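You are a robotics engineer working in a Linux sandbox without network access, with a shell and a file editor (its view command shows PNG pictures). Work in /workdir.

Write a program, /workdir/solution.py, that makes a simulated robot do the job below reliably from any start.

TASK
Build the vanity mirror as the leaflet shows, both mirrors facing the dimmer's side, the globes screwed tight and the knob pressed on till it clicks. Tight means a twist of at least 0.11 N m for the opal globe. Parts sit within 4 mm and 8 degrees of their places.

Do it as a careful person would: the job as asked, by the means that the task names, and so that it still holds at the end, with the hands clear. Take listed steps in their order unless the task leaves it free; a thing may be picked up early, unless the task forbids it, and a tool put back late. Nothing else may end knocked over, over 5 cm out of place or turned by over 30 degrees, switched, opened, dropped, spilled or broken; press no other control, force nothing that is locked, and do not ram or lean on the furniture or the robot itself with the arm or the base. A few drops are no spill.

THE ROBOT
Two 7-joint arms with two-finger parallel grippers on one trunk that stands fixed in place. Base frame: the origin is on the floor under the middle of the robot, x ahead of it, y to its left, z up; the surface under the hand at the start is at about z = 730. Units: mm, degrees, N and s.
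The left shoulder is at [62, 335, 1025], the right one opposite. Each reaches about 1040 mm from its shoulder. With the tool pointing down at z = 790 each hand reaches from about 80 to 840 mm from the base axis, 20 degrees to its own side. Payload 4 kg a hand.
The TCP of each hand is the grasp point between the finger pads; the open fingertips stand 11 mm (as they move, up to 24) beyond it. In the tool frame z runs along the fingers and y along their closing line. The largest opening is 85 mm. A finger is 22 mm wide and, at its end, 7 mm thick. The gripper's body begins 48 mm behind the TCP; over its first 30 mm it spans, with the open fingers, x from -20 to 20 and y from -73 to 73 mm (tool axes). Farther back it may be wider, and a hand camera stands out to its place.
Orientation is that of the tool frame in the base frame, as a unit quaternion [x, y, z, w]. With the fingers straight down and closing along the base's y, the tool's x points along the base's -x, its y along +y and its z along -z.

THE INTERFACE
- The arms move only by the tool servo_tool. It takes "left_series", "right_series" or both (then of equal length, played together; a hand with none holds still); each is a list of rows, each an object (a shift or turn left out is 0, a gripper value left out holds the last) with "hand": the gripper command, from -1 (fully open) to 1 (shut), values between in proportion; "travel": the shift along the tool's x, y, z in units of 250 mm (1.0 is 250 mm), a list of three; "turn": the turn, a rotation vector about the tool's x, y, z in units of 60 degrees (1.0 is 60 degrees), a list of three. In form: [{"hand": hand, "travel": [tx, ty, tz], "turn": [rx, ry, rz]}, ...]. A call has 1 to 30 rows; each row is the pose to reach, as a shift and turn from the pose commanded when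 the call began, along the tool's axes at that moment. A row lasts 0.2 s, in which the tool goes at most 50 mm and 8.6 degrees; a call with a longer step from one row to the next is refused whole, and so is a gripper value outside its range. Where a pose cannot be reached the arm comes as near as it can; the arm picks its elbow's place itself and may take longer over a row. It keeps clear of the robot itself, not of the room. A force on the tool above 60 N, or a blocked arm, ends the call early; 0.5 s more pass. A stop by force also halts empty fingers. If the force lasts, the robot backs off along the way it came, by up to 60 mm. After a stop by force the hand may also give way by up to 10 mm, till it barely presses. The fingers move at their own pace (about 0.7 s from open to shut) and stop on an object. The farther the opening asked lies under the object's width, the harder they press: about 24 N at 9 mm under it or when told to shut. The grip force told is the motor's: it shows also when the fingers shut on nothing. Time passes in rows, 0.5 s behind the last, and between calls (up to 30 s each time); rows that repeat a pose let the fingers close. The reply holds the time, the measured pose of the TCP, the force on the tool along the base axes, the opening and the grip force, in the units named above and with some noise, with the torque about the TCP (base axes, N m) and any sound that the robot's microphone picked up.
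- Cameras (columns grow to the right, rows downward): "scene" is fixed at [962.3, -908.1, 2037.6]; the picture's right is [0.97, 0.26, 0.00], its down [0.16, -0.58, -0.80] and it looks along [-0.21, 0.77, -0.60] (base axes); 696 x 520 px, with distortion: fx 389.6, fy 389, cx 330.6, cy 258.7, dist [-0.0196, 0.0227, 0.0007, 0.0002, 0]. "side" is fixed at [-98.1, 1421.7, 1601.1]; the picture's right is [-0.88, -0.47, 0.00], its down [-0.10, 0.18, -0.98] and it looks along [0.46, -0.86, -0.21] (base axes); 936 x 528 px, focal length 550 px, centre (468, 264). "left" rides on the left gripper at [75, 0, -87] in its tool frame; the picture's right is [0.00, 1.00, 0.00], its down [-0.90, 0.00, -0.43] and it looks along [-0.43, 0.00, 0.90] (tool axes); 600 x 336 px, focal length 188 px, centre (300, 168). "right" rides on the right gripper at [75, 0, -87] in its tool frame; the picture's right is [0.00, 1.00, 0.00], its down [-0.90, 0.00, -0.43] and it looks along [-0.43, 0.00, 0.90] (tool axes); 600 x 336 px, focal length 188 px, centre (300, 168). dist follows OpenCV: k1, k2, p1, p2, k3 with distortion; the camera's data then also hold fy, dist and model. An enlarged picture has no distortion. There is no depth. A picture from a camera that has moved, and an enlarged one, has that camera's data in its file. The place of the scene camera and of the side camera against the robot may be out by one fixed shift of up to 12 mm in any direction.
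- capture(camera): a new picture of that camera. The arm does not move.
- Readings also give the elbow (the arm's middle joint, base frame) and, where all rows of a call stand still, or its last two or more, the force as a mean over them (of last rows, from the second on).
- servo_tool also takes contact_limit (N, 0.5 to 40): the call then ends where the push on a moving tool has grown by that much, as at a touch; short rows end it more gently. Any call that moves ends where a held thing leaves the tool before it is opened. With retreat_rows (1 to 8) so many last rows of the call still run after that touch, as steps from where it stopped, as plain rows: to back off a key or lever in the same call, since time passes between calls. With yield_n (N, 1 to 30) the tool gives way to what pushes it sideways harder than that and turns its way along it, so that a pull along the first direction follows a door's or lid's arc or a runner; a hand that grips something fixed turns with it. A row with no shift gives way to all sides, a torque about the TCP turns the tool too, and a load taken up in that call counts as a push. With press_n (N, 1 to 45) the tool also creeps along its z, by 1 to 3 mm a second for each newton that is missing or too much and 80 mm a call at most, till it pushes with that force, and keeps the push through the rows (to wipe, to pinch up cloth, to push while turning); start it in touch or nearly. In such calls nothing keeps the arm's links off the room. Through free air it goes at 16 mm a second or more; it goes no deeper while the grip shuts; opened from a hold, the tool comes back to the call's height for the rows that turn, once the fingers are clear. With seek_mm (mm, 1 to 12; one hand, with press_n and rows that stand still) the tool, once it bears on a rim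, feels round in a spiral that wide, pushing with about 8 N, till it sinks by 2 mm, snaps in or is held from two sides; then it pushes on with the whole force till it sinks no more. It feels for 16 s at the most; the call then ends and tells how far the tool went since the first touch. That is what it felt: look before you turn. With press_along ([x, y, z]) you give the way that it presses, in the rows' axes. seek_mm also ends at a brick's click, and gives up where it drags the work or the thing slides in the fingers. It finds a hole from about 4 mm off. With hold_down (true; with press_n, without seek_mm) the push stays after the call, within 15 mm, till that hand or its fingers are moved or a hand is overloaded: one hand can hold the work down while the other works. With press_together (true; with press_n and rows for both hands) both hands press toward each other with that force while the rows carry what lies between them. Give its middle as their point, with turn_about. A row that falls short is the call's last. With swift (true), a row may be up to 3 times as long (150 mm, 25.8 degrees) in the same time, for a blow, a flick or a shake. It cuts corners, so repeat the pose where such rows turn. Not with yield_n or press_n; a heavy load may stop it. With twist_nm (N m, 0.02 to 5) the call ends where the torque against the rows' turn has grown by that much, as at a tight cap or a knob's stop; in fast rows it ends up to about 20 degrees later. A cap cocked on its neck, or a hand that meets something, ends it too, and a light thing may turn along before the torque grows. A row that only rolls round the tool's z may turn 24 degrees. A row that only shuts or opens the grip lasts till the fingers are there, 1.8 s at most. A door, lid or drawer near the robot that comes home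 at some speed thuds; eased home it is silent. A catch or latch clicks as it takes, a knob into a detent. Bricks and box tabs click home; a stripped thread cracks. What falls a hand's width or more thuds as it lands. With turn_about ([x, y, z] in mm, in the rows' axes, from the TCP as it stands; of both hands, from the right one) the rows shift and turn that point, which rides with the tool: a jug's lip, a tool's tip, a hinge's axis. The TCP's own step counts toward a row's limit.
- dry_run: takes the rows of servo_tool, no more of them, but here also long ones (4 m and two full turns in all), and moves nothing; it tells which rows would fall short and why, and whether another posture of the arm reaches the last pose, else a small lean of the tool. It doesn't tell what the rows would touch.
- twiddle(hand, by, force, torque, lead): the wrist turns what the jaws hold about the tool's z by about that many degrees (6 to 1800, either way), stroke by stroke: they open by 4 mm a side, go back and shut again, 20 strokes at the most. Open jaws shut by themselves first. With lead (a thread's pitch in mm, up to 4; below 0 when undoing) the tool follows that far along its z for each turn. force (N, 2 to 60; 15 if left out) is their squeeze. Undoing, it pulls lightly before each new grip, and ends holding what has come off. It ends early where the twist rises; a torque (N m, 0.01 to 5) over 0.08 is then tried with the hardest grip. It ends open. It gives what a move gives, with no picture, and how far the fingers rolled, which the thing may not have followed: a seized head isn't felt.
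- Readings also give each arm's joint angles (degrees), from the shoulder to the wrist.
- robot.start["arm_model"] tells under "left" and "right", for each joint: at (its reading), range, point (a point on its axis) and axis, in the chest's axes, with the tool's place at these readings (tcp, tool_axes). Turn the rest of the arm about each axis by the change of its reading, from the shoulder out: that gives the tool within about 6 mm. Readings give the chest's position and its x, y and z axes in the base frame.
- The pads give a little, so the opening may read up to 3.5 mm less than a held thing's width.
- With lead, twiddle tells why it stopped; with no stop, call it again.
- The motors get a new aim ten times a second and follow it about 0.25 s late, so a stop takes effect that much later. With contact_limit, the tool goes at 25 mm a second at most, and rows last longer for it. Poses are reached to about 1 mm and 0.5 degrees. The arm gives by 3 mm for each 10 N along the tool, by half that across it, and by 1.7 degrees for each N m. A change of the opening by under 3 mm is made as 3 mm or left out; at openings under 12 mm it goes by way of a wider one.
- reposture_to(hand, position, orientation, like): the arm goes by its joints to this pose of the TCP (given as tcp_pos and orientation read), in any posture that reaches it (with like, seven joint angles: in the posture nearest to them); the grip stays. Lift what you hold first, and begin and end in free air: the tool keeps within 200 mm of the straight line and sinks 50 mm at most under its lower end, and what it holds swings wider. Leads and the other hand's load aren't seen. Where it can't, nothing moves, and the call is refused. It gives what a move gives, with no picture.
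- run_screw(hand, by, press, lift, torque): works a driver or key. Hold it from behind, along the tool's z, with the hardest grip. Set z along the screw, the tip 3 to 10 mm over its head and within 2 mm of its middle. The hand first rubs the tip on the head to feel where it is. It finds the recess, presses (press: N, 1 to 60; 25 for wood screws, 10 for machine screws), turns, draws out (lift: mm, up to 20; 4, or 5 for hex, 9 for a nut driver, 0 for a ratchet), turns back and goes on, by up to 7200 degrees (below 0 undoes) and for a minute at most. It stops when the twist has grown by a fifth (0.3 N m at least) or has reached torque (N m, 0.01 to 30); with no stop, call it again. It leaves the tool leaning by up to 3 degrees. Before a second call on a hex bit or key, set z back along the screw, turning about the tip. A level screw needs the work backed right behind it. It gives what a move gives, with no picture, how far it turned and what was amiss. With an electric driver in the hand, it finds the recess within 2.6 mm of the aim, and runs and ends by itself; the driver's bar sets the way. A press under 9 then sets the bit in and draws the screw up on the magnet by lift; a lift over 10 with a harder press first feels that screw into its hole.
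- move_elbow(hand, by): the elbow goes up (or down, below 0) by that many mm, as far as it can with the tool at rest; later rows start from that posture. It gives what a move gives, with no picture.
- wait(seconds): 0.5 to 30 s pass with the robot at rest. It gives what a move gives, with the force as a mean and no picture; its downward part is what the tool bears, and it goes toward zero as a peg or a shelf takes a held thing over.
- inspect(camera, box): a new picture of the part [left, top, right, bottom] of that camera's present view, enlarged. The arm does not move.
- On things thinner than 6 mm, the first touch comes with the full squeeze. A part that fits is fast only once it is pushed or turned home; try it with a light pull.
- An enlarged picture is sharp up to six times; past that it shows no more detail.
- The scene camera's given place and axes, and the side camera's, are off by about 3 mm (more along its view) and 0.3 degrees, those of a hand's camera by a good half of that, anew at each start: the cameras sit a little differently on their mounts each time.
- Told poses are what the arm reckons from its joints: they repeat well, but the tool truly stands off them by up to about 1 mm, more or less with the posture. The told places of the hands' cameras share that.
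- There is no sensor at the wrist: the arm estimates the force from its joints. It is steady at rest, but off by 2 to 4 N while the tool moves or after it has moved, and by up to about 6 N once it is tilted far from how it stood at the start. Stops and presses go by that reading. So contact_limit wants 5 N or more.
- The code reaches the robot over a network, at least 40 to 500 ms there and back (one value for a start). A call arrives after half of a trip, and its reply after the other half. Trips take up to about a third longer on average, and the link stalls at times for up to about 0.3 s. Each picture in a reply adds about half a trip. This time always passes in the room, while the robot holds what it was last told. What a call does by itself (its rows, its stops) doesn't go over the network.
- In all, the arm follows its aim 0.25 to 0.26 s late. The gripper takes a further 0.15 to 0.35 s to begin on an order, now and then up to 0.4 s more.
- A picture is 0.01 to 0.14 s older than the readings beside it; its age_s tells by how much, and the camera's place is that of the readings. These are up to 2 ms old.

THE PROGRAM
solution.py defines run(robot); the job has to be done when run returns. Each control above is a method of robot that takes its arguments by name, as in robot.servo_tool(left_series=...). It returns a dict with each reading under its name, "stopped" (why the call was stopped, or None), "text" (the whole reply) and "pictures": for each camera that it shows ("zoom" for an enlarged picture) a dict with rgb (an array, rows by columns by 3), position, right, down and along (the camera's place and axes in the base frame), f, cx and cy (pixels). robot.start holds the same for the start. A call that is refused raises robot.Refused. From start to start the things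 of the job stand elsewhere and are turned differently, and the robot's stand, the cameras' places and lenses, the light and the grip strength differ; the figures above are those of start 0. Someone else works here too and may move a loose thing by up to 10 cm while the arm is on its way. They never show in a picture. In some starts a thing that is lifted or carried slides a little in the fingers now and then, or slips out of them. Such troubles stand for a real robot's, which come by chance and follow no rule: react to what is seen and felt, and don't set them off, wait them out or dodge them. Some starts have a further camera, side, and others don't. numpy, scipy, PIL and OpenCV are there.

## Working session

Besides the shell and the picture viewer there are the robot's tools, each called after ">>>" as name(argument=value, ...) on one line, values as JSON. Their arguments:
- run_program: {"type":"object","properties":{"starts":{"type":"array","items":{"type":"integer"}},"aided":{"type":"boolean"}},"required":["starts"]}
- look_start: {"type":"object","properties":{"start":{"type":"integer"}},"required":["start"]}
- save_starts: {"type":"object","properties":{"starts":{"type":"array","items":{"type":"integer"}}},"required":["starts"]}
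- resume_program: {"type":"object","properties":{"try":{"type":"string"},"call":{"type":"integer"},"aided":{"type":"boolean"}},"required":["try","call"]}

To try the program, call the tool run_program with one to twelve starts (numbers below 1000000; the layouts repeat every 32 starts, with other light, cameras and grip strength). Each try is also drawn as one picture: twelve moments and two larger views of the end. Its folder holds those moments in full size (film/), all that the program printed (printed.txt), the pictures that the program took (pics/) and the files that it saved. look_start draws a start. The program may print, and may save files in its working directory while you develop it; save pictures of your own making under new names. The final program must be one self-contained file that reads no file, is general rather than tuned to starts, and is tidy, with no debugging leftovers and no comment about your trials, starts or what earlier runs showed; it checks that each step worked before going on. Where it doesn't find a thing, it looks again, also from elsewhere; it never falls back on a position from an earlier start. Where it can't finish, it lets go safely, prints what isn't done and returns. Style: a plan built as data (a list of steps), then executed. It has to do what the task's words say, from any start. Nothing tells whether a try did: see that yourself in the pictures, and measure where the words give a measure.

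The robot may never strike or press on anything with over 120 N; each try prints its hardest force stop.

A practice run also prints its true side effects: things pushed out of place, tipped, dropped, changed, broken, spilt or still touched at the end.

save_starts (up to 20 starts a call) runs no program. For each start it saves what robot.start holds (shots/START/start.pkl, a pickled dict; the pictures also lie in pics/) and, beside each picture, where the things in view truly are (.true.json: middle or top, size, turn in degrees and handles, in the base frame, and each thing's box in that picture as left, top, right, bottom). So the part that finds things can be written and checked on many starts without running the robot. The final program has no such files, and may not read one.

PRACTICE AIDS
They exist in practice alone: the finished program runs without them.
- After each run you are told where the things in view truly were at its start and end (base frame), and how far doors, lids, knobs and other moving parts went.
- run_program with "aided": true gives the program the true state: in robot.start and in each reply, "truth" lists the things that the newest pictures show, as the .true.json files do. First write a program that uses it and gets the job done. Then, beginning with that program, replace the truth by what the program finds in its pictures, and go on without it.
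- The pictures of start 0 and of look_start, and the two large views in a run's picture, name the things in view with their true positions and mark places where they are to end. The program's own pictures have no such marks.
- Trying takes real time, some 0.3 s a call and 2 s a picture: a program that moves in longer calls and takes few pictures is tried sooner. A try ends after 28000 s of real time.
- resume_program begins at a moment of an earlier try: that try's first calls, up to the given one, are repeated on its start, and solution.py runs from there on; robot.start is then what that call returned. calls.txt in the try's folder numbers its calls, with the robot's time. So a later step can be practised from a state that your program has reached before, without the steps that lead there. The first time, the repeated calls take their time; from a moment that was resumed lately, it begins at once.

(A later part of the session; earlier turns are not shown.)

```bash
cd /workdir; cat src/f_planning.py src/g_crew.py
```

```text
# ---------------------------------------------------------------- what stands where, and the room between

STOCK = {BASE: 1, LEAFLET: 1, BAR: 1, POST: 2, PANEL: 1, POST_REST: 1, GLOBE_REST: 1, MAGNIFIER_REST: 1,
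         GLOBE: 4, MAGNIFIER: 1, KNOB: 1}


@dataclass
class World:
    things: list = field(default_factory=list)
    mat: Thing = None
    base: Thing = None

    def without(self, thing):
        return replace(self, things=[other for other in self.things if other is not thing])

    def all(self, shape):
        return [thing for thing in self.things if thing.shape is shape]

    def missing(self, shape):
        return STOCK[shape] - len(self.all(shape))

    def has_under(self, shape, point):
        return any(thing.is_under(point) for thing in self.all(shape))

    def floor(self, points):
        """The height of the mat or the table under the points."""
        if self.mat is None:
            return np.full(np.shape(points)[:-1], MAT_Z)
        return np.where(self.mat.is_under(points), MAT_Z, TABLE_Z)

    def assembly(self):
        return [self.base] + [thing for thing in self.things if thing.seat is not None]

    def set_base(self, pose):
        """Stands the base level on the mat at this pose, with all that is built in."""
        self.base.pose = level(*pose[:2, 3], MAT_Z - BASE.box[0, 2], heading(pose[:3, 0]))
        for thing in self.assembly()[1:]:
            thing.pose = self.base.pose @ thing.seat

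    def takes_up(self, thing):
        """Whether something known stands where the main piece of this thing is."""
        solid = thing.shape.solids[0]
        points = carried(thing.pose, (solid.centre + np.vstack([solid.corners, solid.centre])) / 2)
        return any(np.mean((local(other.pose, points) @ piece.planes[:, :3].T + piece.planes[:, 3]).max(axis=1) < 0) > 0.1
                   for other in self.things for piece in other.shape.solids
                   if norm(other.centre - thing.centre) < other.shape.radius + thing.shape.radius)


class Room:
    """Tells how far a hand and its load are from the things around."""

    FAR = 40.0

    def __init__(self, world, without=()):
        self.world = world
        things = [thing for thing in world.things if thing not in without]
        self.clouds = [carried(thing.pose, thing.shape.skin) for thing in things]
        self.centres = np.array([thing.centre for thing in things]).reshape(-1, 3)
        self.radii = np.array([thing.shape.radius for thing in things])

    def near(self, pose, box):
        """The points within FAR of a box that rides on the pose, in that pose's frame."""
        centres = local(pose, self.centres)
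        close = norm(centres - np.clip(centres, *box), axis=1) < self.radii + self.FAR
        points = local(pose, np.vstack([self.clouds[i] for i in np.flatnonzero(close)] + [np.zeros((0, 3))]))
        return points[np.all((points > box[0] - self.FAR) & (points < box[1] + self.FAR), axis=1)]

    def over_floor(self, pose, corners):
        corners = carried(pose, corners)
        return (corners[:, 2] - self.world.floor(corners)).min()

    def round_hand(self, pose, opening):
        boxes = hand_boxes(opening)
        points = self.near(pose, np.array([(-57, -76, -360), (101, 76, 25)]))
        points[:, 1] = np.abs(points[:, 1])
        return min(box_distance(points, boxes), self.FAR)

    def under_hand(self, pose, opening):
        """Height of the fingers, and of the rest of the hand, over the floor."""
        boxes = hand_boxes(opening)
        corners = [block(box[:, 0], (-box[1, 1], box[1, 1]), box[:, 2]) for box in boxes]
        return self.over_floor(pose, np.vstack(corners[:2])), self.over_floor(pose, np.vstack(corners[2:]))

    def round_part(self, pose, shape):
        return min(box_distance(self.near(pose, shape.box), shape.box[None]), self.FAR)

    def round_forearm(self, arm, pose):
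        elbow, wrist = arm.posture(pose)[3:]
        axes = rotation(swing(Z, elbow - wrist))
        box = np.array([(-55.0, -55.0, 0.0), (55.0, 55.0, arm.fore)])
        return min(box_distance(self.near(frame(wrist, axes), box), box[None]), self.FAR)

    def round_arm(self, arm, pose, opening):
        gap = min(self.round_hand(pose, opening), self.round_forearm(arm, pose), *self.under_hand(pose, opening))
        if arm.load:
            held = pose @ arm.in_hand
            gap = min(gap, self.round_part(held, arm.load.shape), self.over_floor(held, arm.load.shape.skin))
        return gap


def ways(world, arm, goal, count):
    """Random ways to the goal that are within reach, as series of states; short ones come first.

    With a part in hand, so do those that keep it low and over the mat, where a fall does the least harm.
    """
    dice = np.random.default_rng(count)
    start, end = arm.state(arm.aim, arm.roll), arm.state(goal)

    def clear_of(state, pose):
        states = np.tile(state, (count, 1))
        states[:, :3] += (dice.choice((0, 0, 25, 50, 80, 120, 170, 230, 300), (count, 1)) * Z
                          - dice.choice((0, 0, 0, 40, 90), (count, 1)) * pose[:3, 2]
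                          + dice.choice((0, 0, 0, 20, 50), (count, 1)) * dice.normal(size=(count, 3)) * (1, 1, 0))
        states[:, 3:5] *= dice.choice((1, 1, 1, 0.6, 0.2), (count, 1))
        states[:, :3] += arm.reach_gap(arm.poses(states))
        return states

    first, last = clear_of(start, arm.aim), clear_of(end, goal)
    middle = first + dice.random((count, 3))[:, [0, 0, 0, 1, 1, 2]] * (last - first)
    middle += dice.normal(size=(count, 6)) * dice.choice((0, 0.5, 1, 2), (count, 1)) * (70, 70, 40, 12, 12, 0)
    series = np.stack(np.broadcast_arrays(start, first, middle, last, end), axis=1)
    series[0] = start, start, (start + end) / 2, end, end
    poses = arm.poses(series[:, :-1, None] + np.linspace(0, 1, 7)[:, None] * np.diff(series, axis=1)[:, :, None])
    weight = 1.0
    if arm.load:
        middles = local(world.mat.pose, (poses @ arm.in_hand)[:, :, 1:, :3] @ (*arm.load.shape.centre, 1))
        astray = np.maximum(np.abs(middles[..., :2]) - (MAT.box[1, :2] - 80), 0).max(axis=-1)
        weight += np.maximum(middles[..., 2], 0) / 60 + astray / 12
    costs = np.sum(arm.strides(poses) * weight, axis=(1, 2))
    ease = arm.comfort(poses, True).min(axis=(1, 2)) - min(2.0, *(arm.comfort(pose, True) - 3 for pose in (arm.aim, goal)))
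    return [series[k] for k in np.argsort(costs) if ease[k] > 0]


def route(world, arm, goal):
    """Row poses to the goal by the first way that keeps well clear of the things around, else by the clearest."""
    room = Room(world, [arm.load])
    ends = [(pose[:3, 3], room.round_arm(arm, pose, arm.opening)) for pose in (arm.aim, goal)]
    best, best_rows = -30.0, None
    for count in (300, 1200, 3000):
        for states in ways(world, arm, goal, count):
            rows, spare = arm.path(states), np.inf
            checked = [*rows, *(shifted(b, (a - b)[:3, 3] / 2) for a, b in zip([arm.aim, *rows], rows))]
            for pose in (pose for k in range(3) for pose in checked[k::3]):
                wanted, needed = (min(most, *(gap - 1.5 + growth * norm(pose[:3, 3] - end) for end, gap in ends))
                                  for most, growth in ((30.0, 0.15), (6.0, 0.02)))
                gap = room.round_arm(arm, pose, arm.opening)
                spare = min(spare, gap - wanted if gap > needed else -np.inf)
                if spare <= best:
                    break
            if spare >= 0:
                return rows
            if spare > best:
                best, best_rows = spare, rows
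        if best > (-8 if count < 1000 else -30):
            break
    if best_rows is None:
        raise Trouble(f"no free way for the {arm.side} hand")
    return best_rows


def viewpoints(world, arms, points, distance, elevations, azimuths=range(0, 360, 30), subject=None):
    """Free and reachable tool poses from which a hand's camera sees the points, the best first."""
    middle = points.mean(axis=0)
    others = [thing for thing in world.things if thing is not subject]
    found = []
    for (rank, elevation), azimuth in itertools.product(enumerate(elevations), azimuths):
        ray = rotation(np.cross(Z, bearing(azimuth)) * elevation) @ bearing(azimuth)
        axes = tool_axes(np.cross(bearing(azimuth), Z) * (80 - elevation), azimuth)
        eye = middle - distance * ray
        pose = frame(eye - axes @ Camera.ON_TOOL[:3, 3], axes)
        able = [arm for arm in arms if arm.comfort(pose) > 2]
        if not able:
            continue
        hidden = np.zeros(len(points), bool)
        for thing in others:
            if norm(np.cross(thing.centre - middle, ray)) < thing.shape.radius + norm(points - middle, axis=1).max():
                for solid in thing.shape.solids:
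                    hidden |= solid.hides(local(thing.pose, eye), local(thing.pose, points), 2.0)
        for arm in able:
            effort = norm(pose[:3, 3] - arm.aim[:3, 3]) / 20 + abs(arm.posture(pose)[2] - arm.posture(arm.aim)[2]) / 15
            found.append((15 * rank + 300 * hidden.mean() + effort + max(0, 12 - arm.comfort(pose)), arm, pose))
    room = Room(world, [arm.load for arm in arms])
    for _, arm, pose in sorted(found, key=lambda entry: entry[0]):
        if room.round_arm(arm, pose, Arm.FULL_OPENING if arm.load is None else arm.opening) > 20:
            yield arm, pose



# ---------------------------------------------------------------- getting about and looking

class Crew:
    """The two arms; one works while the other waits at its own side and watches."""

    def __init__(self, robot):
        self.link, self.world = Link(robot), World()
        self.arms = [Arm(self.link, side) for side in ("left", "right")]

    def other(self, arm):
        return self.arms[arm is self.arms[0]]

    def parking_pose(self, arm):
        spot = np.array([330.0, arm.outward * 600.0, 1100.0])
        azimuth = heading((self.world.base.centre if self.world.base else WORK_AREA.mean(axis=0))[:2] - spot[:2])
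        poses = [frame(spot, tool_axes(np.cross(bearing(azimuth), Z) * 20, azimuth + turn)) for turn in (80, -80)]
        return min(poses, key=lambda pose: abs(arm.posture(pose)[2] - arm.posture(arm.aim)[2]) + 1000 * (arm.comfort(pose) < 2))

    def park(self, arm):
        pose = self.parking_pose(arm)
        arm.unwind(pose)
        if np.any(np.array(apart(arm.aim, pose)) > (20, 8)):
            arm.travel(route(self.world, arm, pose))

    def go(self, arm, pose):
        self.park(self.other(arm))
        arm.unwind(self.parking_pose(arm))
        arm.travel(route(self.world, arm, pose))

    def picture(self, arm, points):
        return View(arm.camera.enlarged(arm.pose, points), arm.camera,
                    [(each.pose, each.boxes(each is arm)) for each in self.arms])

    def both_pictures(self, points):
        return [self.picture(arm, points) for arm in self.arms]

    def look(self, points, distance, elevations, azimuths=range(0, 360, 30), subject=None):
        """Takes a free hand to a place from which its camera sees the points, and takes a picture."""
        arms = [arm for arm in self.arms if arm.load is None]
        choices = itertools.chain(viewpoints(self.world, arms, points, distance, elevations, azimuths, subject),
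                                  viewpoints(self.world, arms, points, 1.3 * distance, (60, 45, 35), azimuths, subject),
                                  viewpoints(self.world, arms, points, 1.3 * distance, (60, 45, 35), subject=subject))
        for arm, pose in itertools.islice(choices, 5):
            try:
                self.go(arm, pose)
            except Trouble:
                continue
            arm.fingers(Arm.FULL_OPENING)
            return self.picture(arm, points)
        raise Trouble("no camera could be brought to the spot")
```

```bash
cd /workdir; cat src/i_grasping.py
```

```text
# ---------------------------------------------------------------- grasps and places

class Handling:
    """The ways to hold a part: tool poses in its frame, each with a penalty.

    The pads meet at one of the points, closing along one of the closings, with the tool turned about that line by
    one of the tilts. A spot is where the point lies on the pad (off its middle, back from its tip) and a penalty.
    The part is the same at each of the yaws, and is to be turned through those of the sweep. In the fingers it may
    wobble by some degrees, and the hand's camera should then see its foot. Its place takes it from slack mm off.
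    The hand comes and goes straight along its fingers for the stand-off, open by 15 mm more than the width or,
    where room is short, by the least spare.
    """

    def __init__(self, shape, width, points, closings, tilts, spots, yaws=(0,), sweep=(), wobble=0.15, foot=None,
                 slack=0.8, stand_off=55.0, least_spare=7.0):
        self.width, self.opening, self.narrow = width, width + 15.0, width + least_spare
        self.points = np.array(points, float)
        self.play, self.slack, self.stand_off = (2.0, 0.5, 2.0, wobble, 3.0, wobble), slack, stand_off
        self.symmetries, self.sweep = (np.array([level(0, 0, 0, yaw) for yaw in each]) for each in (yaws, sweep))
        boxes, grasps, penalties = hand_boxes(width), [], []
        for point, closing, sign, tilt, (aside, back, penalty) in itertools.product(
                self.points, closings, (1, -1), {*tilts, *(-np.array(tilts))}, spots):
            across = sign * unit(closing)
            along = rotation(across * tilt) @ unit(across * across[2] - Z)
            axes = np.column_stack([np.cross(across, along), across, along])
            for offset in {aside, -aside}:
                grasp = frame(point - axes @ (offset, 0, fingertip(width) - back), axes)
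                skin = local(grasp, shape.skin)
                skin[:, 1] = np.abs(skin[:, 1])
                if box_distance(skin, boxes[:1]) > -1.2 and box_distance(skin, boxes[1:]) > 3:
                    blind = foot is not None and shape.solids[0].hides((grasp @ Camera.ON_TOOL)[:3, 3], np.array([foot]))[0]
                    grasps.append(grasp)
                    penalties.append(penalty + 0.08 * abs(tilt) + 25 * abs(across[2]) + 1.2 * norm(point - self.points[0])
                                     + 30 * (blind and tilt != 0))
        self.grasps, self.penalties = np.array(grasps), np.array(penalties)

    def opening_in(self, room, tool):
        return self.opening if room.round_hand(tool, self.opening) > 4 else self.narrow


ALL_ROUND, SLOPES = range(0, 360, 15), (0, 0.45, -0.45, 1, -1)
HANDLING = {
    POST: Handling(POST, 20.0, [128 * Z, 80 * Z, 30 * Z], (X, Y), range(0, 91, 15), ((0, 22, 0), (7, 5, 13)), stand_off=70),
    PANEL: Handling(PANEL, 6.0, [114 * Z], (Y,), (0, 15, 30), ((0, 16, 0),)),
    BAR: Handling(BAR, 34.0, [(x, 0, 10) for x in (0, 30, -30)], (Y,), (0, 15, 30, 45),
                  ((0, 7, 0), (6, 5, 4), (0, 1.5, 15)), (0, 180), slack=1.5),
    GLOBE: Handling(GLOBE, 36.0, [0 * Z], [Y + slope * Z for slope in SLOPES], (0, 20, 35, 50, 70, 85, 100),
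                    ((0, 13, 0), (0, 9, 2.5), (0, 4, 35)), ALL_ROUND, wobble=4, foot=-27 * Z, slack=2.0),
    MAGNIFIER: Handling(MAGNIFIER, 52.0, [0 * Z], [X + slope * Z for slope in SLOPES], (0, 10, 17, 25, 35, 45, 60, 75, 90, 105),
                        ((0, 16, 0), (8, 3, 11), (0, 3, 11)), wobble=2, stand_off=60),
    KNOB: Handling(KNOB, 26.0, [10 * Z, 13 * Z, 5 * Z], (Y,), (0, 10, 17, 25, 35, 45, 60, 90, 135, 180),
                   ((0, 7, 0), (4, 5, 3), (8, 3, 6), (0, 2, 15)), ALL_ROUND, wobble=2, stand_off=40),
}
NESTS = {
    POST: (POST_REST, 20.0, [level(0, y, 5, yaw) for y in (-35, 35) for yaw in range(0, 360, 90)]),
    PANEL: (PANEL_REST, 17.0, [level(0, 0, 5, yaw) for yaw in (90, 270)]),
    BAR: (GLOBE_REST, 0.0, [level(0, 0, 18, 90)]),
    GLOBE: (GLOBE_REST, 11.0, [level(0, y, 41) for y in LAMP_PLACES]),
    MAGNIFIER: (MAGNIFIER_REST, 16.0, [level(0, 0, 62, yaw) for yaw in range(0, 360, 90)]),
}
PAUSES = {POST: [(10, OTHER_LIES[POST][0]), (30, OTHER_LIES[POST][1])], PANEL: [], BAR: [(3, USUAL_LIES[BAR][0])],
          GLOBE: [(10, USUAL_LIES[GLOBE][0])], MAGNIFIER: [(12, USUAL_LIES[MAGNIFIER][0]), (25, USUAL_LIES[MAGNIFIER][1])],
          KNOB: [(3, USUAL_LIES[KNOB][0]), (30, OTHER_LIES[KNOB][0])]}


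@dataclass(eq=False)
class Place:
    """Where a part can be: its pose on the host (or in the room), and how far it is lowered into it."""
    host: Thing
    offset: np.ndarray
    depth: float = 0.0

    @property
    def pose(self):
        return self.offset if self.host is None else self.host.pose @ self.offset


def backed(tools, distance):
    return tools @ frame(-Z * distance)


def levelled(thing):
    """The pose of a thing that is round about its z, turned about it so that its y is level."""
    if thing.shape not in (GLOBE, KNOB):
        return thing.pose
    up = thing.pose[2, :3]
    return thing.pose @ level(0, 0, 0, heading(-up) if angle(up, Z) > 3 else -heading(thing.pose[:3, 0]))


class Access:
    """What it costs an arm to hold a part at a place with each of the grasps, and to let go of it there."""

    def __init__(self, room, arm, handling, place, grasps, margin=1.5):
        self.room, self.arm, self.handling, self.rise, self.margin = room, arm, handling, place.depth + 12, margin
        self.tools = place.pose @ handling.symmetries @ grasps[:, None]
        self.sweep = [place.pose @ turn @ inv(place.pose) for turn in handling.sweep]
        moved = [move @ self.tools for move in self.sweep or [frame(Z * self.rise)]]
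        comfort = np.min([arm.comfort(poses) for poses in (self.tools, backed(self.tools, handling.stand_off), *moved)], axis=0)
        corners = block((-11, 11), np.array([-1, 1]) * (handling.opening / 2 + 7), (fingertip(handling.width),))
        tips = corners @ self.tools[..., :3, :3].swapaxes(-1, -2) + self.tools[..., None, :3, 3]
        height = (tips[..., 2] - room.world.floor(tips)).min(axis=-1)
        lean = angle(self.tools[..., :3, 2], -Z)
        self.bounds = np.where((comfort > margin - 1.5) & (height > margin) & (lean < 83 - 2 * margin),
                               0.6 * np.maximum(14 - comfort, 0) + 0.002 * lean ** 2 + 2 * np.maximum(3 - height, 0), np.inf)
        self.known = {}

    def gap(self, tool):
        room, opening = self.room, self.handling.opening_in(self.room, tool)
        gaps = [min(room.round_hand(tool, opening), opening - self.handling.width - 3)]
        if gaps[0] > self.margin:
            gaps += [room.under_hand(tool, opening)[1] - 3, room.round_forearm(self.arm, tool) - 5,
                     room.round_hand(shifted(tool, Z * self.rise), self.handling.width),
                     *(room.round_hand(backed(tool, share * self.handling.stand_off), opening) for share in (0.4, 1.0)),
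                     *(room.round_hand(turn @ tool, opening) for turn in self.sweep)]
        return min(gaps)

    def best(self, index):
        """The least cost with one of the grasps, and the tool's pose for it."""
        if index not in self.known:
            best = (np.inf, None)
            for k in np.argsort(self.bounds[index]):
                if self.bounds[index, k] >= best[0]:
                    break
                gap = self.gap(self.tools[index, k])
                cost = self.bounds[index, k] + 1.5 * max(10 - gap, 0) + 6 * max(5 - gap, 0)
                if gap > self.margin and cost < best[0]:
                    best = (cost, self.tools[index, k])
            self.known[index] = best
        return self.known[index]


@dataclass
class Transfer:
    cost: float = np.inf
    arm: Arm = None
    grasp: np.ndarray = None
    tool: np.ndarray = None
    place: Place = None


class Planner:
    """Chooses hand and grasp for taking a part to a place, by way of stops where one grasp cannot do it.

    After troubles the grasps are rated partly by chance, so that the same one is not tried again and again.
    """

    STOP_COST = 28.0

    def __init__(self, world, arms, part, troubles=0):
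        self.world, self.arms, self.part, self.source = world, arms, part, Place(None, levelled(part), 20.0)
        self.room, self.handling, self.accesses = Room(world, [part]), HANDLING[part.shape], {}
        dice, penalties = np.random.default_rng(troubles), self.handling.penalties
        self.penalties = {arm: penalties + 4 * max(troubles - 1, 0) * (dice.random() + dice.random(len(penalties))) for arm in arms}

    def access(self, arm, place):
        if (arm, place) not in self.accesses:
            self.accesses[arm, place] = Access(self.room, arm, self.handling, place, self.handling.grasps)
        return self.accesses[arm, place]

    def direct(self, source, place, limit=np.inf):
        best = Transfer(limit)
        for arm in self.arms:
            ends = self.access(arm, source), self.access(arm, place)
            bounds = self.penalties[arm] + sum(end.bounds.min(axis=1) for end in ends)
            for index in np.argsort(bounds):
                if bounds[index] >= best.cost:
                    break
                cost, tool = ends[0].best(index)
                cost += self.penalties[arm][index] + (ends[1].best(index)[0] if cost < best.cost else 0)
                if cost < best.cost:
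                    best = Transfer(cost, arm, self.handling.grasps[index], tool, place)
        return best

    def free_places(self, lie, clearance):
        """Places for the part to lie so on the mat, at a few spots near its middle."""
        shape, world, used, places = self.part.shape, self.world, [], []
        spots = carried(world.mat.pose, block(range(-120, 121, 30), range(-420, 421, 30), (0,)))
        for spot in sorted(spots, key=lambda spot: norm(spot[:2] - (430, 0))):
            if len(used) < 4 and all(norm(spot - other) > 120 for other in used):
                poses = [lie.pose(*spot, yaw) for yaw in range(0, max(lie.period, 1), lie.period // 8 or 1)]
                poses = [shifted(pose, (spot - carried(pose, shape.centre)) * (1, 1, 0)) for pose in poses]
                poses = [pose for pose in poses if world.floor(carried(pose, shape.corners)).min() == MAT_Z
                         and self.room.round_part(pose, shape) > clearance]
                used += [spot] if poses else []
                places += [Place(None, pose) for pose in lookalikes(shape, *poses)
                           if carried(pose, shape.skin)[:, 2].min() > MAT_Z - 3]
        return places

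    @cached_property
    def stops(self):
        """Places to put the part down for a while, each with a penalty: its rest, and free spots on the mat."""
        shape, world = self.part.shape, self.world
        rest, depth, offsets = NESTS.get(shape, (None, 0.0, []))
        stops = [(0.0, Place(host, offset, depth)) for host, offset in itertools.product(world.all(rest), offsets)
                 if Room(world, [self.part, host]).round_part(host.pose @ offset, shape) > 5]
        return stops + [(penalty + 300 / clearance - 10, place)
                        for (penalty, lie), clearance in itertools.product(PAUSES[shape], (30, 10))
                        for place in self.free_places(lie, clearance)]

    def chain(self, source, place, stops, limit=np.inf):
        """The first transfer of the cheapest way with at most so many stops; its cost is that of the whole way."""
        best = self.direct(source, place, limit)
        for penalty, stop in self.stops if stops and best.cost > self.STOP_COST + 5 else ():
            spare = best.cost - penalty - self.STOP_COST
            first = self.direct(source, stop, spare) if spare > 0 else Transfer()
            if first.arm and (onward := self.chain(stop, place, stops - 1, spare - first.cost)).arm:
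                best = replace(first, cost=first.cost + onward.cost + penalty + self.STOP_COST)
        return best

    def plan(self, place):
        """The next transfer on the part's way to the place."""
        best = self.chain(self.source, place, 1)
        return best if best.arm else self.chain(self.source, place, 2)

    def away_from(self, point):
        """A transfer that takes the part well away from the point."""
        best = Transfer()
        for penalty, stop in self.stops:
            if norm(stop.pose[:3, 3] - point) > 160 and (transfer := self.direct(self.source, stop, best.cost - penalty)).arm:
                best = replace(transfer, cost=transfer.cost + penalty)
        return best
```

```bash
cd /workdir; cat src/k_job.py
```

```text
# ---------------------------------------------------------------- the work

THREAD_PITCH, TIGHTENING_NM = 2.0, 0.18
TWISTING = Handling(GLOBE, 36.0, [0 * Z], (Y,), (0,), ((0, 14, 0),), ALL_ROUND, stand_off=45, least_spare=15)
STROKE = -np.linspace(0, 60, 16)
STROKING = Handling(GLOBE, 36.0, [-3 * Z], (Y,), (15, 22, 30), ((0, 13, 0),), ALL_ROUND, sweep=STROKE[3::3],
                    stand_off=45, least_spare=15)
PRESSING = Handling(KNOB, 0.0, [18 * Z], (Y,), (6, 10, 17, 25, 35, 45, 55), ((10, 0, 0),), ALL_ROUND,
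                    stand_off=25, least_spare=15)
NUDGES = [0 * X] * 2 + [bearing(turn) for turn in (90, 270, 0, 180)] + [1.9 * bearing(turn) for turn in range(30, 390, 60)]


class Job(Watch):
    """Takes parts to their places; whereabouts are the poses where the part in hand would be if it had slipped."""

    whereabouts, troubles = (), 0

    def hosts(self, place):
        return self.world.assembly() if place.host is self.world.base else [place.host] if place.host else []

    def confirm(self, arm, part):
        """Measures the part that the hand is about to take; returns the small motion that this shows."""
        before = part.pose
        result = fit([self.picture(arm, outline(part))], [standing([part], 1.5, 0.2, 0.1, 2)], self.world.things, 3)[0]
        if result.quality < FAIR_FIT or offset_from(part, before) > 6:
            part.pose = before
            raise Trouble(f"the {part.shape.name} is no longer where it was")
        return part.pose @ inv(before)

    def pick_up(self, part, transfer):
        arm, handling = transfer.arm, HANDLING[part.shape]
        arm.fingers(handling.opening_in(Room(self.world, [part]), transfer.tool))
        self.go(arm, backed(transfer.tool, handling.stand_off))
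        tool = self.confirm(arm, part) @ transfer.tool
        arm.move(backed(tool, handling.stand_off - 10))
        if arm.feel(tool, 8, 5) and apart(arm.pose, tool)[0] > 2:
            raise Trouble(f"the hand met something on its way to the {part.shape.name}")
        self.confirm(arm, part)
        arm.fingers(max(handling.width - 12, 0))
        if abs(arm.opening - handling.width + 1) > 3.5:
            raise Trouble(f"the fingers did not close on the {part.shape.name}")
        arm.load, part.seat, self.whereabouts = part, None, [part.pose]
        arm.in_hand = arm.as_gripped = inv(transfer.grasp)
        arm.move(shifted(arm.aim, Z * 32), 6)
        if self.world.base.is_under(part.centre) and not self.sees_base(self.both_pictures(outline(self.world.base))):
            arm.feel(shifted(arm.aim, -Z * 32))
            self.let_go(arm)
            raise Trouble(f"the base came up with the {part.shape.name}")

    def sight(self, arm, place):
        """Measures the part in the fingers and what it goes into, in the same pictures."""
        world, part, hosts = self.world, arm.load, self.hosts(place)
        if not arm.holds():
            raise Trouble(f"the {part.shape.name} has slipped from the fingers")
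        part.pose = arm.pose @ arm.in_hand
        views = self.both_pictures(np.vstack([outline(part), carried(place.pose, part.shape.corners)]))
        views += [self.picture(arm, outline(*hosts))] if hosts else []
        result, gripped = measure_held(views, arm, world)
        if result.quality < POOR_FIT:
            raise Trouble(f"the {part.shape.name} is not seen well in the fingers")
        world.set_base(world.base.pose)
        if hosts and fit(views, [gripped, standing(hosts, 3, 0.7, 0.1, 1.5)], world.things, 3.5)[1].quality < FAIR_FIT:
            raise Trouble(f"the {hosts[0].shape.name} is no longer where it was")
        arm.in_hand = inv(arm.pose) @ part.pose

    def as_held(self, arm, place):
        """The cost of putting the held part at the place, and the place as the part will be turned in it."""
        access = Access(Room(self.world, [arm.load]), arm, HANDLING[arm.load.shape], place, inv(arm.in_hand)[None], 0.0)
        cost, tool = access.best(0)
        return cost, None if tool is None else Place(place.host, place.offset @ inv(place.pose) @ tool @ arm.in_hand, place.depth)

    def lower(self, arm, place, nudge):
        """Lowers the held part just into its place and then all the way; tells whether it got there."""
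        part = arm.load
        feet = np.array([-X, X]) * max(part.shape.box[1, 0] - 30, 0)
        arm.move(shifted(place.pose @ inv(arm.in_hand), nudge + Z * (place.depth + 4)), 4)
        for height in [place.depth - 4] * (place.depth > 14) + [-1 if place.depth else -3]:
            touched = arm.feel(shifted(arm.aim, Z * (place.pose[2, 3] + height - (arm.aim @ arm.in_hand)[2, 3])))
            if touched and height > 0:
                return False
            self.sight(arm, place)
            off = carried(part.pose, feet) - carried(shifted(place.pose, Z * max(height, 0)), feet)
            if np.abs(off[:, 2]).max() > (3 if place.depth else 7) or norm(off, axis=1).max() > 8:
                return False
        return True

    def raise_to(self, arm, place, height):
        arm.move(shifted(arm.aim, Z * max(place.pose[2, 3] + height - (arm.aim @ arm.in_hand)[2, 3], 0)), 6)

    def let_go(self, arm):
        part = arm.load
        part.pose = arm.pose @ arm.in_hand
        arm.load = None
        arm.fingers(HANDLING[part.shape].opening_in(Room(self.world, [part]), arm.aim))
        arm.move(backed(arm.aim, HANDLING[part.shape].stand_off), 10)

    def put_down(self, arm, place):
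        """Carries the held part to a place and sets it in; where it meets a rim it is lifted and aimed anew."""
        name, place = arm.load.shape.name, self.as_held(arm, place)[1]
        if place is None:
            raise Trouble(f"the {name} cannot be put there as it sits in the fingers")
        self.go(arm, shifted(place.pose @ inv(arm.in_hand), Z * (place.depth + 35)))
        self.sight(arm, place)
        height, self.whereabouts = place.depth + 35, [place.pose]
        for nudge in NUDGES:
            if self.as_held(arm, place)[1] is None:
                raise Trouble(f"the {name} has slid too far in the fingers")
            arm.follow(arm.line(shifted(place.pose @ inv(arm.in_hand), Z * height), 8))
            height = place.depth + 8
            arm.move(shifted(place.pose @ inv(arm.in_hand), Z * height), 8)
            self.sight(arm, place)
            if self.lower(arm, place, place.pose[:3, :3] @ nudge * HANDLING[arm.load.shape].slack):
                return self.let_go(arm)
            self.raise_to(arm, place, height + 4)
            self.sight(arm, place)
        raise Trouble(f"the {name} did not go in")

    def set_aside(self, arm):
        """Puts the held part down in its rest or on a free spot of the mat; failing that, just as it hangs."""
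        planner, hanging = Planner(self.world, [arm], arm.load), frame(axes=HAND_DOWN) @ arm.in_hand
        lowest = min(carried(hanging, arm.load.shape.skin)[:, 2].min(), -fingertip(arm.opening) - 3)
        lie = Lie(rotation_vector(hanging[:3, :3]), hanging[2, 3] - lowest, 360)
        stops = planner.stops + [(100.0, place) for place in planner.free_places(lie, 20)]
        if self.troubles > 2 and arm.load.shape is not PANEL:
            stops = [(penalty, stop) for penalty, stop in stops if stop.host is None]
        stops = [(penalty + self.as_held(arm, stop)[0], stop) for penalty, stop in stops]
        if not stops:
            raise Trouble(f"there is no place to put the {arm.load.shape.name} down")
        self.put_down(arm, min(stops, key=lambda entry: entry[0])[1])

    def sits_at(self, part, seat, views):
        """Measures a part against the base; tells whether it is at the seat, the right way round."""
        world = self.world
        world.set_base(world.base.pose)
        part.pose = world.base.pose @ seat

        def resting():
            return Freedom([part], (2, 2, 2, 1, 1, 0.3), np.eye(3), part.pose[:3, 3])

        poses = lookalikes(part.shape, part.pose) if part.seat is None else [part.pose]
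        best_fit(views, part, poses, resting, world.things, 4, 0.15)
        others = standing([thing for thing in world.assembly() if thing is not part], 1, 0.5, 0.1, 0.5)
        quality = fit(views, [resting(), others], world.things, 3)[0].quality
        distance, turn = apart(part.pose, world.base.pose @ seat)
        return quality > FAIR_FIT and distance < 3.5 and turn < 7

    def check_seat(self, part, seat):
        """Takes a part as built in if it is seen at its seat, at once or from closer by."""
        world = self.world
        seat = min(seat @ HANDLING[part.shape].symmetries, key=lambda pose: apart(world.base.pose @ pose, part.pose)[1])
        views = self.both_pictures(outline(part, *world.all(BAR) * (part.shape is GLOBE) or [world.base]))
        views += [self.front_view(part)] if part.shape in (PANEL, MAGNIFIER) else []
        if not self.sits_at(part, seat, views):
            part.pose = world.base.pose @ seat
            if not self.sits_at(part, seat, views + self.close_views(part)):
                raise Trouble(f"the {part.shape.name} is not seen at its place")
        part.seat = seat

    def seated(self, seat):
        """The part that is built in at or just over a seat, if any."""
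        return next((thing for thing in self.world.assembly()[1:] if apart(thing.seat, seat)[0] < 8), None)

    def make_room(self, part, place):
        """Takes a loose neighbour away from a part that no hand gets at; first one that alone is in the way."""
        world = self.world
        near = [thing for thing in world.things if thing.shape in HANDLING and thing.seat is None
                and thing is not part and norm(thing.centre - part.centre) < 90 + thing.shape.radius]

        def rank(other):
            return Planner(world.without(other), self.arms, part).plan(place).cost, norm(other.centre - part.centre)

        for other in sorted(near, key=rank):
            self.locate(other)
            transfer = Planner(world, self.arms, other, self.troubles).away_from(part.centre)
            if transfer.arm:
                self.pick_up(other, transfer)
                return self.put_down(transfer.arm, transfer.place)
        raise Trouble(f"no grasp takes the {part.shape.name} to its place")

    def build_in(self, shape, seat, depth):
        """Takes a loose part of the shape to its seat on the base."""
        world = self.world
        if self.seated(seat):
            return
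        place = Place(world.base, seat, depth)
        self.locate_base()
        loose = [thing for thing in world.all(shape) if thing.seat is None]
        if not loose:
            loose = [Thing(shape, world.mat.pose)]
            self.search(loose[0])
        part = min(loose, key=lambda thing: norm(thing.pose[:3, 3] - place.pose[:3, 3]))
        if len(loose) > 1 and norm(part.pose[:3, 3] - place.pose[:3, 3]) > 30:
            part = min(loose, key=lambda thing: Planner(world, self.arms, thing, self.troubles).plan(place).cost)
        for _ in range(6):
            self.locate(part)
            if norm(part.centre - carried(place.pose, shape.centre)) < 3.5:
                with suppress(Trouble):
                    return self.check_seat(part, seat)
            transfer = Planner(world, self.arms, part, self.troubles).plan(place)
            if transfer.arm is None:
                self.make_room(part, place)
                continue
            self.pick_up(part, transfer)
            self.put_down(transfer.arm, transfer.place)
            if transfer.place is place:
                return self.check_seat(part, seat)
        raise Trouble(f"the {shape.name} got no nearer to its place")

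    def reach_for(self, part, *handlings):
        """Brings a hand to stand off from a built-in part, by the first handling that gets at it.

        Returns the arm, the tool's pose at the part and that handling.
        """
        place, room = Place(None, part.pose), Room(self.world, [part])
        for handling in handlings:
            choices = [(access.best(index)[0] + penalty, arm, access.best(index)[1]) for arm in self.arms
                       for access in [Access(room, arm, handling, place, handling.grasps)]
                       for index, penalty in enumerate(handling.penalties)]
            _, arm, tool = min(choices, key=lambda choice: choice[0])
            if tool is not None:
                break
        else:
            raise Trouble(f"no hand gets at the {part.shape.name}")
        grasp = inv(part.pose) @ tool
        arm.fingers(handling.opening)
        self.go(arm, backed(tool, handling.stand_off))
        if not self.sees_base(self.both_pictures(outline(*self.world.assembly()))):
            self.locate_base()
            raise Trouble("the base was not where it had been")
        return arm, part.pose @ grasp, handling

    @staticmethod
    def twist_upright(arm):
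        """Screws a globe in by rolling the wrist; tells whether the torque was reached."""
        for _ in range(4):
            reply = arm.twiddle(720, lead=THREAD_PITCH, torque=TIGHTENING_NM, force=15)
            if "torque asked for" in str(reply["stopped"]) + reply["text"]:
                return True
        return False

    @staticmethod
    def twist_leaning(arm, globe, tool):
        """Screws a far globe in by swinging a leaning hand round it; the whole arm's torque reading is coarse,
        so it counts as tight only when it resists three strokes in a row."""
        stroke = [globe.pose @ level(0, 0, 0, yaw) @ inv(globe.pose) @ tool for yaw in STROKE]
        stalls = 0
        for _ in range(30):
            arm.fingers(STROKING.width - 12)
            stopped = arm.send(stroke[1:], twist_nm=0.3)["stopped"]
            twist = arm.reading("wrist_torque")[2]
            arm.fingers(STROKING.opening - 4)
            stalls = stalls + 1 if stopped or twist - arm.reading("wrist_torque")[2] > 0.22 else 0
            if stalls == 3:
                return True
            reached = np.argmin([apart(pose, arm.pose)[1] for pose in stroke])
            arm.follow(stroke[reached::-1] + stroke[:1])
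        return False

    def screw_tight(self, seat):
        globe = self.seated(seat)
        arm, tool, handling = self.reach_for(globe, TWISTING, STROKING)
        arm.move(backed(tool, 35), 12)
        if arm.feel(tool, 8, 5) and apart(arm.pose, tool)[0] > 2:
            raise Trouble("the hand met something on its way to the globe")
        tight = self.twist_upright(arm) if handling is TWISTING else self.twist_leaning(arm, globe, tool)
        arm.fingers(handling.opening + 6)
        arm.move(backed(arm.aim, handling.stand_off), 10)
        self.check_seat(globe, seat)
        if not tight:
            raise Trouble("the globe did not get tight")

    def press_home(self, seat):
        knob = self.seated(seat)
        arm, tool, _ = self.reach_for(knob, PRESSING)
        arm.fingers(0.0)
        heard = len(self.link.sounds)
        arm.move(shifted(tool, Z * 12), 10)
        arm.feel(shifted(tool, -Z * 4))
        arm.press_down(25)
        arm.move(backed(arm.aim, 25), 10)
        arm.move(backed(tool, PRESSING.stand_off), 10)
        knob.clicked |= any("snap" in sound or "click" in sound for sound in self.link.sounds[heard:])
        if not knob.clicked:
            raise Trouble("the knob did not click")
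        self.check_seat(knob, seat)

    def look_over(self):
        """Checks the finished work from the dimmer's side."""
        world = self.world
        front = heading(world.base.pose[:3, 1])
        views = [self.look(outline(*world.assembly()), 360, (45, 55, 65), front + side * np.array([20, 40, 60, 80]), world.base)
                 for side in (1, -1)]
        if not self.sees_base(views):
            raise Trouble("the base is no longer where it was")
        for part in world.assembly()[1:]:
            if not self.sits_at(part, part.seat, views):
                self.check_seat(part, part.seat)

    def clear_hands(self):
        for arm in self.arms:
            self.park(arm)

    def recover(self):
        """Leaves both hands empty and clear of the work."""
        for arm in sorted(self.arms, key=lambda arm: arm.load is not None):
            arm.forget_aim()
            if arm.load is None:
                self.back_off(arm)
            elif arm.holds():
                with suppress(Trouble):
                    arm.rise(arm.aim[2, 3] + np.clip(1000 - arm.aim[2, 3], 40, 160))
                self.locate_base()
                self.set_aside(arm)
            else:
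                part, arm.load = arm.load, None
                self.back_off(arm)
                part.pose, *elsewhere = self.whereabouts
                self.locate(part, *elsewhere)

    def give_up(self):
        """Puts down what is held, if need be right where it is, and takes the hands away."""
        with suppress(Trouble, Fatal):
            self.recover()
        for arm in self.arms:
            with suppress(Trouble):
                if arm.load:
                    arm.feel(shifted(arm.aim, Z * (TABLE_Z - arm.aim[2, 3])), 6, 5)
                    self.let_go(arm)
                self.park(arm)

    def back_off(self, arm):
        if Room(self.world).round_hand(arm.pose, arm.opening) < 15:
            arm.fingers(min(arm.opening + 15, Arm.FULL_OPENING) if arm.reading("grasp_force") > 3 else arm.asked)
            arm.feel(backed(arm.aim, 55), 12, 5)


# ---------------------------------------------------------------- the plan

@dataclass
class Step:
    title: str
    action: object
    arguments: tuple = ()


def make_plan():
    """The leaflet's steps; seats are poses in the base's frame, each with the depth that the part goes in."""
    knob = level(55, -30, 0)
    plan = [Step("find the parts", Job.take_stock),
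            Step("measure the base", Job.calibrate),
            Step("stand the first post in the base", Job.build_in, (POST, level(-100, 22, -22, 0), 22)),
            Step("stand the second post in the base", Job.build_in, (POST, level(100, 22, -22, 180), 22)),
            Step("slide the mirror panel between the posts", Job.build_in, (PANEL, level(0, 22, 0), 128)),
            Step("lay the light bar on the posts", Job.build_in, (BAR, level(0, 22, 128), 12))]
    for number, x in enumerate(LAMP_PLACES, 1):
        plan += [Step(f"set globe {number} in its socket", Job.build_in, (GLOBE, level(x, 22, 189), 6)),
                 Step(f"screw globe {number} tight", Job.screw_tight, (level(x, 22, 183),))]
    return plan + [Step("stand the magnifier in the base", Job.build_in, (MAGNIFIER, level(-55, -30, 40), 16)),
                   Step("set the knob on its shaft", Job.build_in, (KNOB, shifted(knob, 2 * Z), 9)),
                   Step("press the knob on till it clicks", Job.press_home, (knob,)),
                   Step("look the work over", Job.look_over),
                   Step("take the hands away", Job.clear_hands)]


def perform(job, step, tries=5):
    """Carries a step out, clearing up and beginning it anew after each trouble."""
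    for job.troubles in range(tries):
        try:
            if job.troubles:
                job.recover()
            return step.action(job, *step.arguments)
        except Trouble as trouble:
            print(f"{step.title}: {trouble}")
    raise Fatal(f"could not {step.title}")


def run(robot):
    job, pending = Job(robot), make_plan()
    try:
        while pending:
            perform(job, pending[0])
            pending.pop(0)
    except Fatal as reason:
        job.give_up()
        print(f"Stopped: {reason}. Not done: " + "; ".join(step.title for step in pending))
    else:
        print("The vanity mirror is built.")
```

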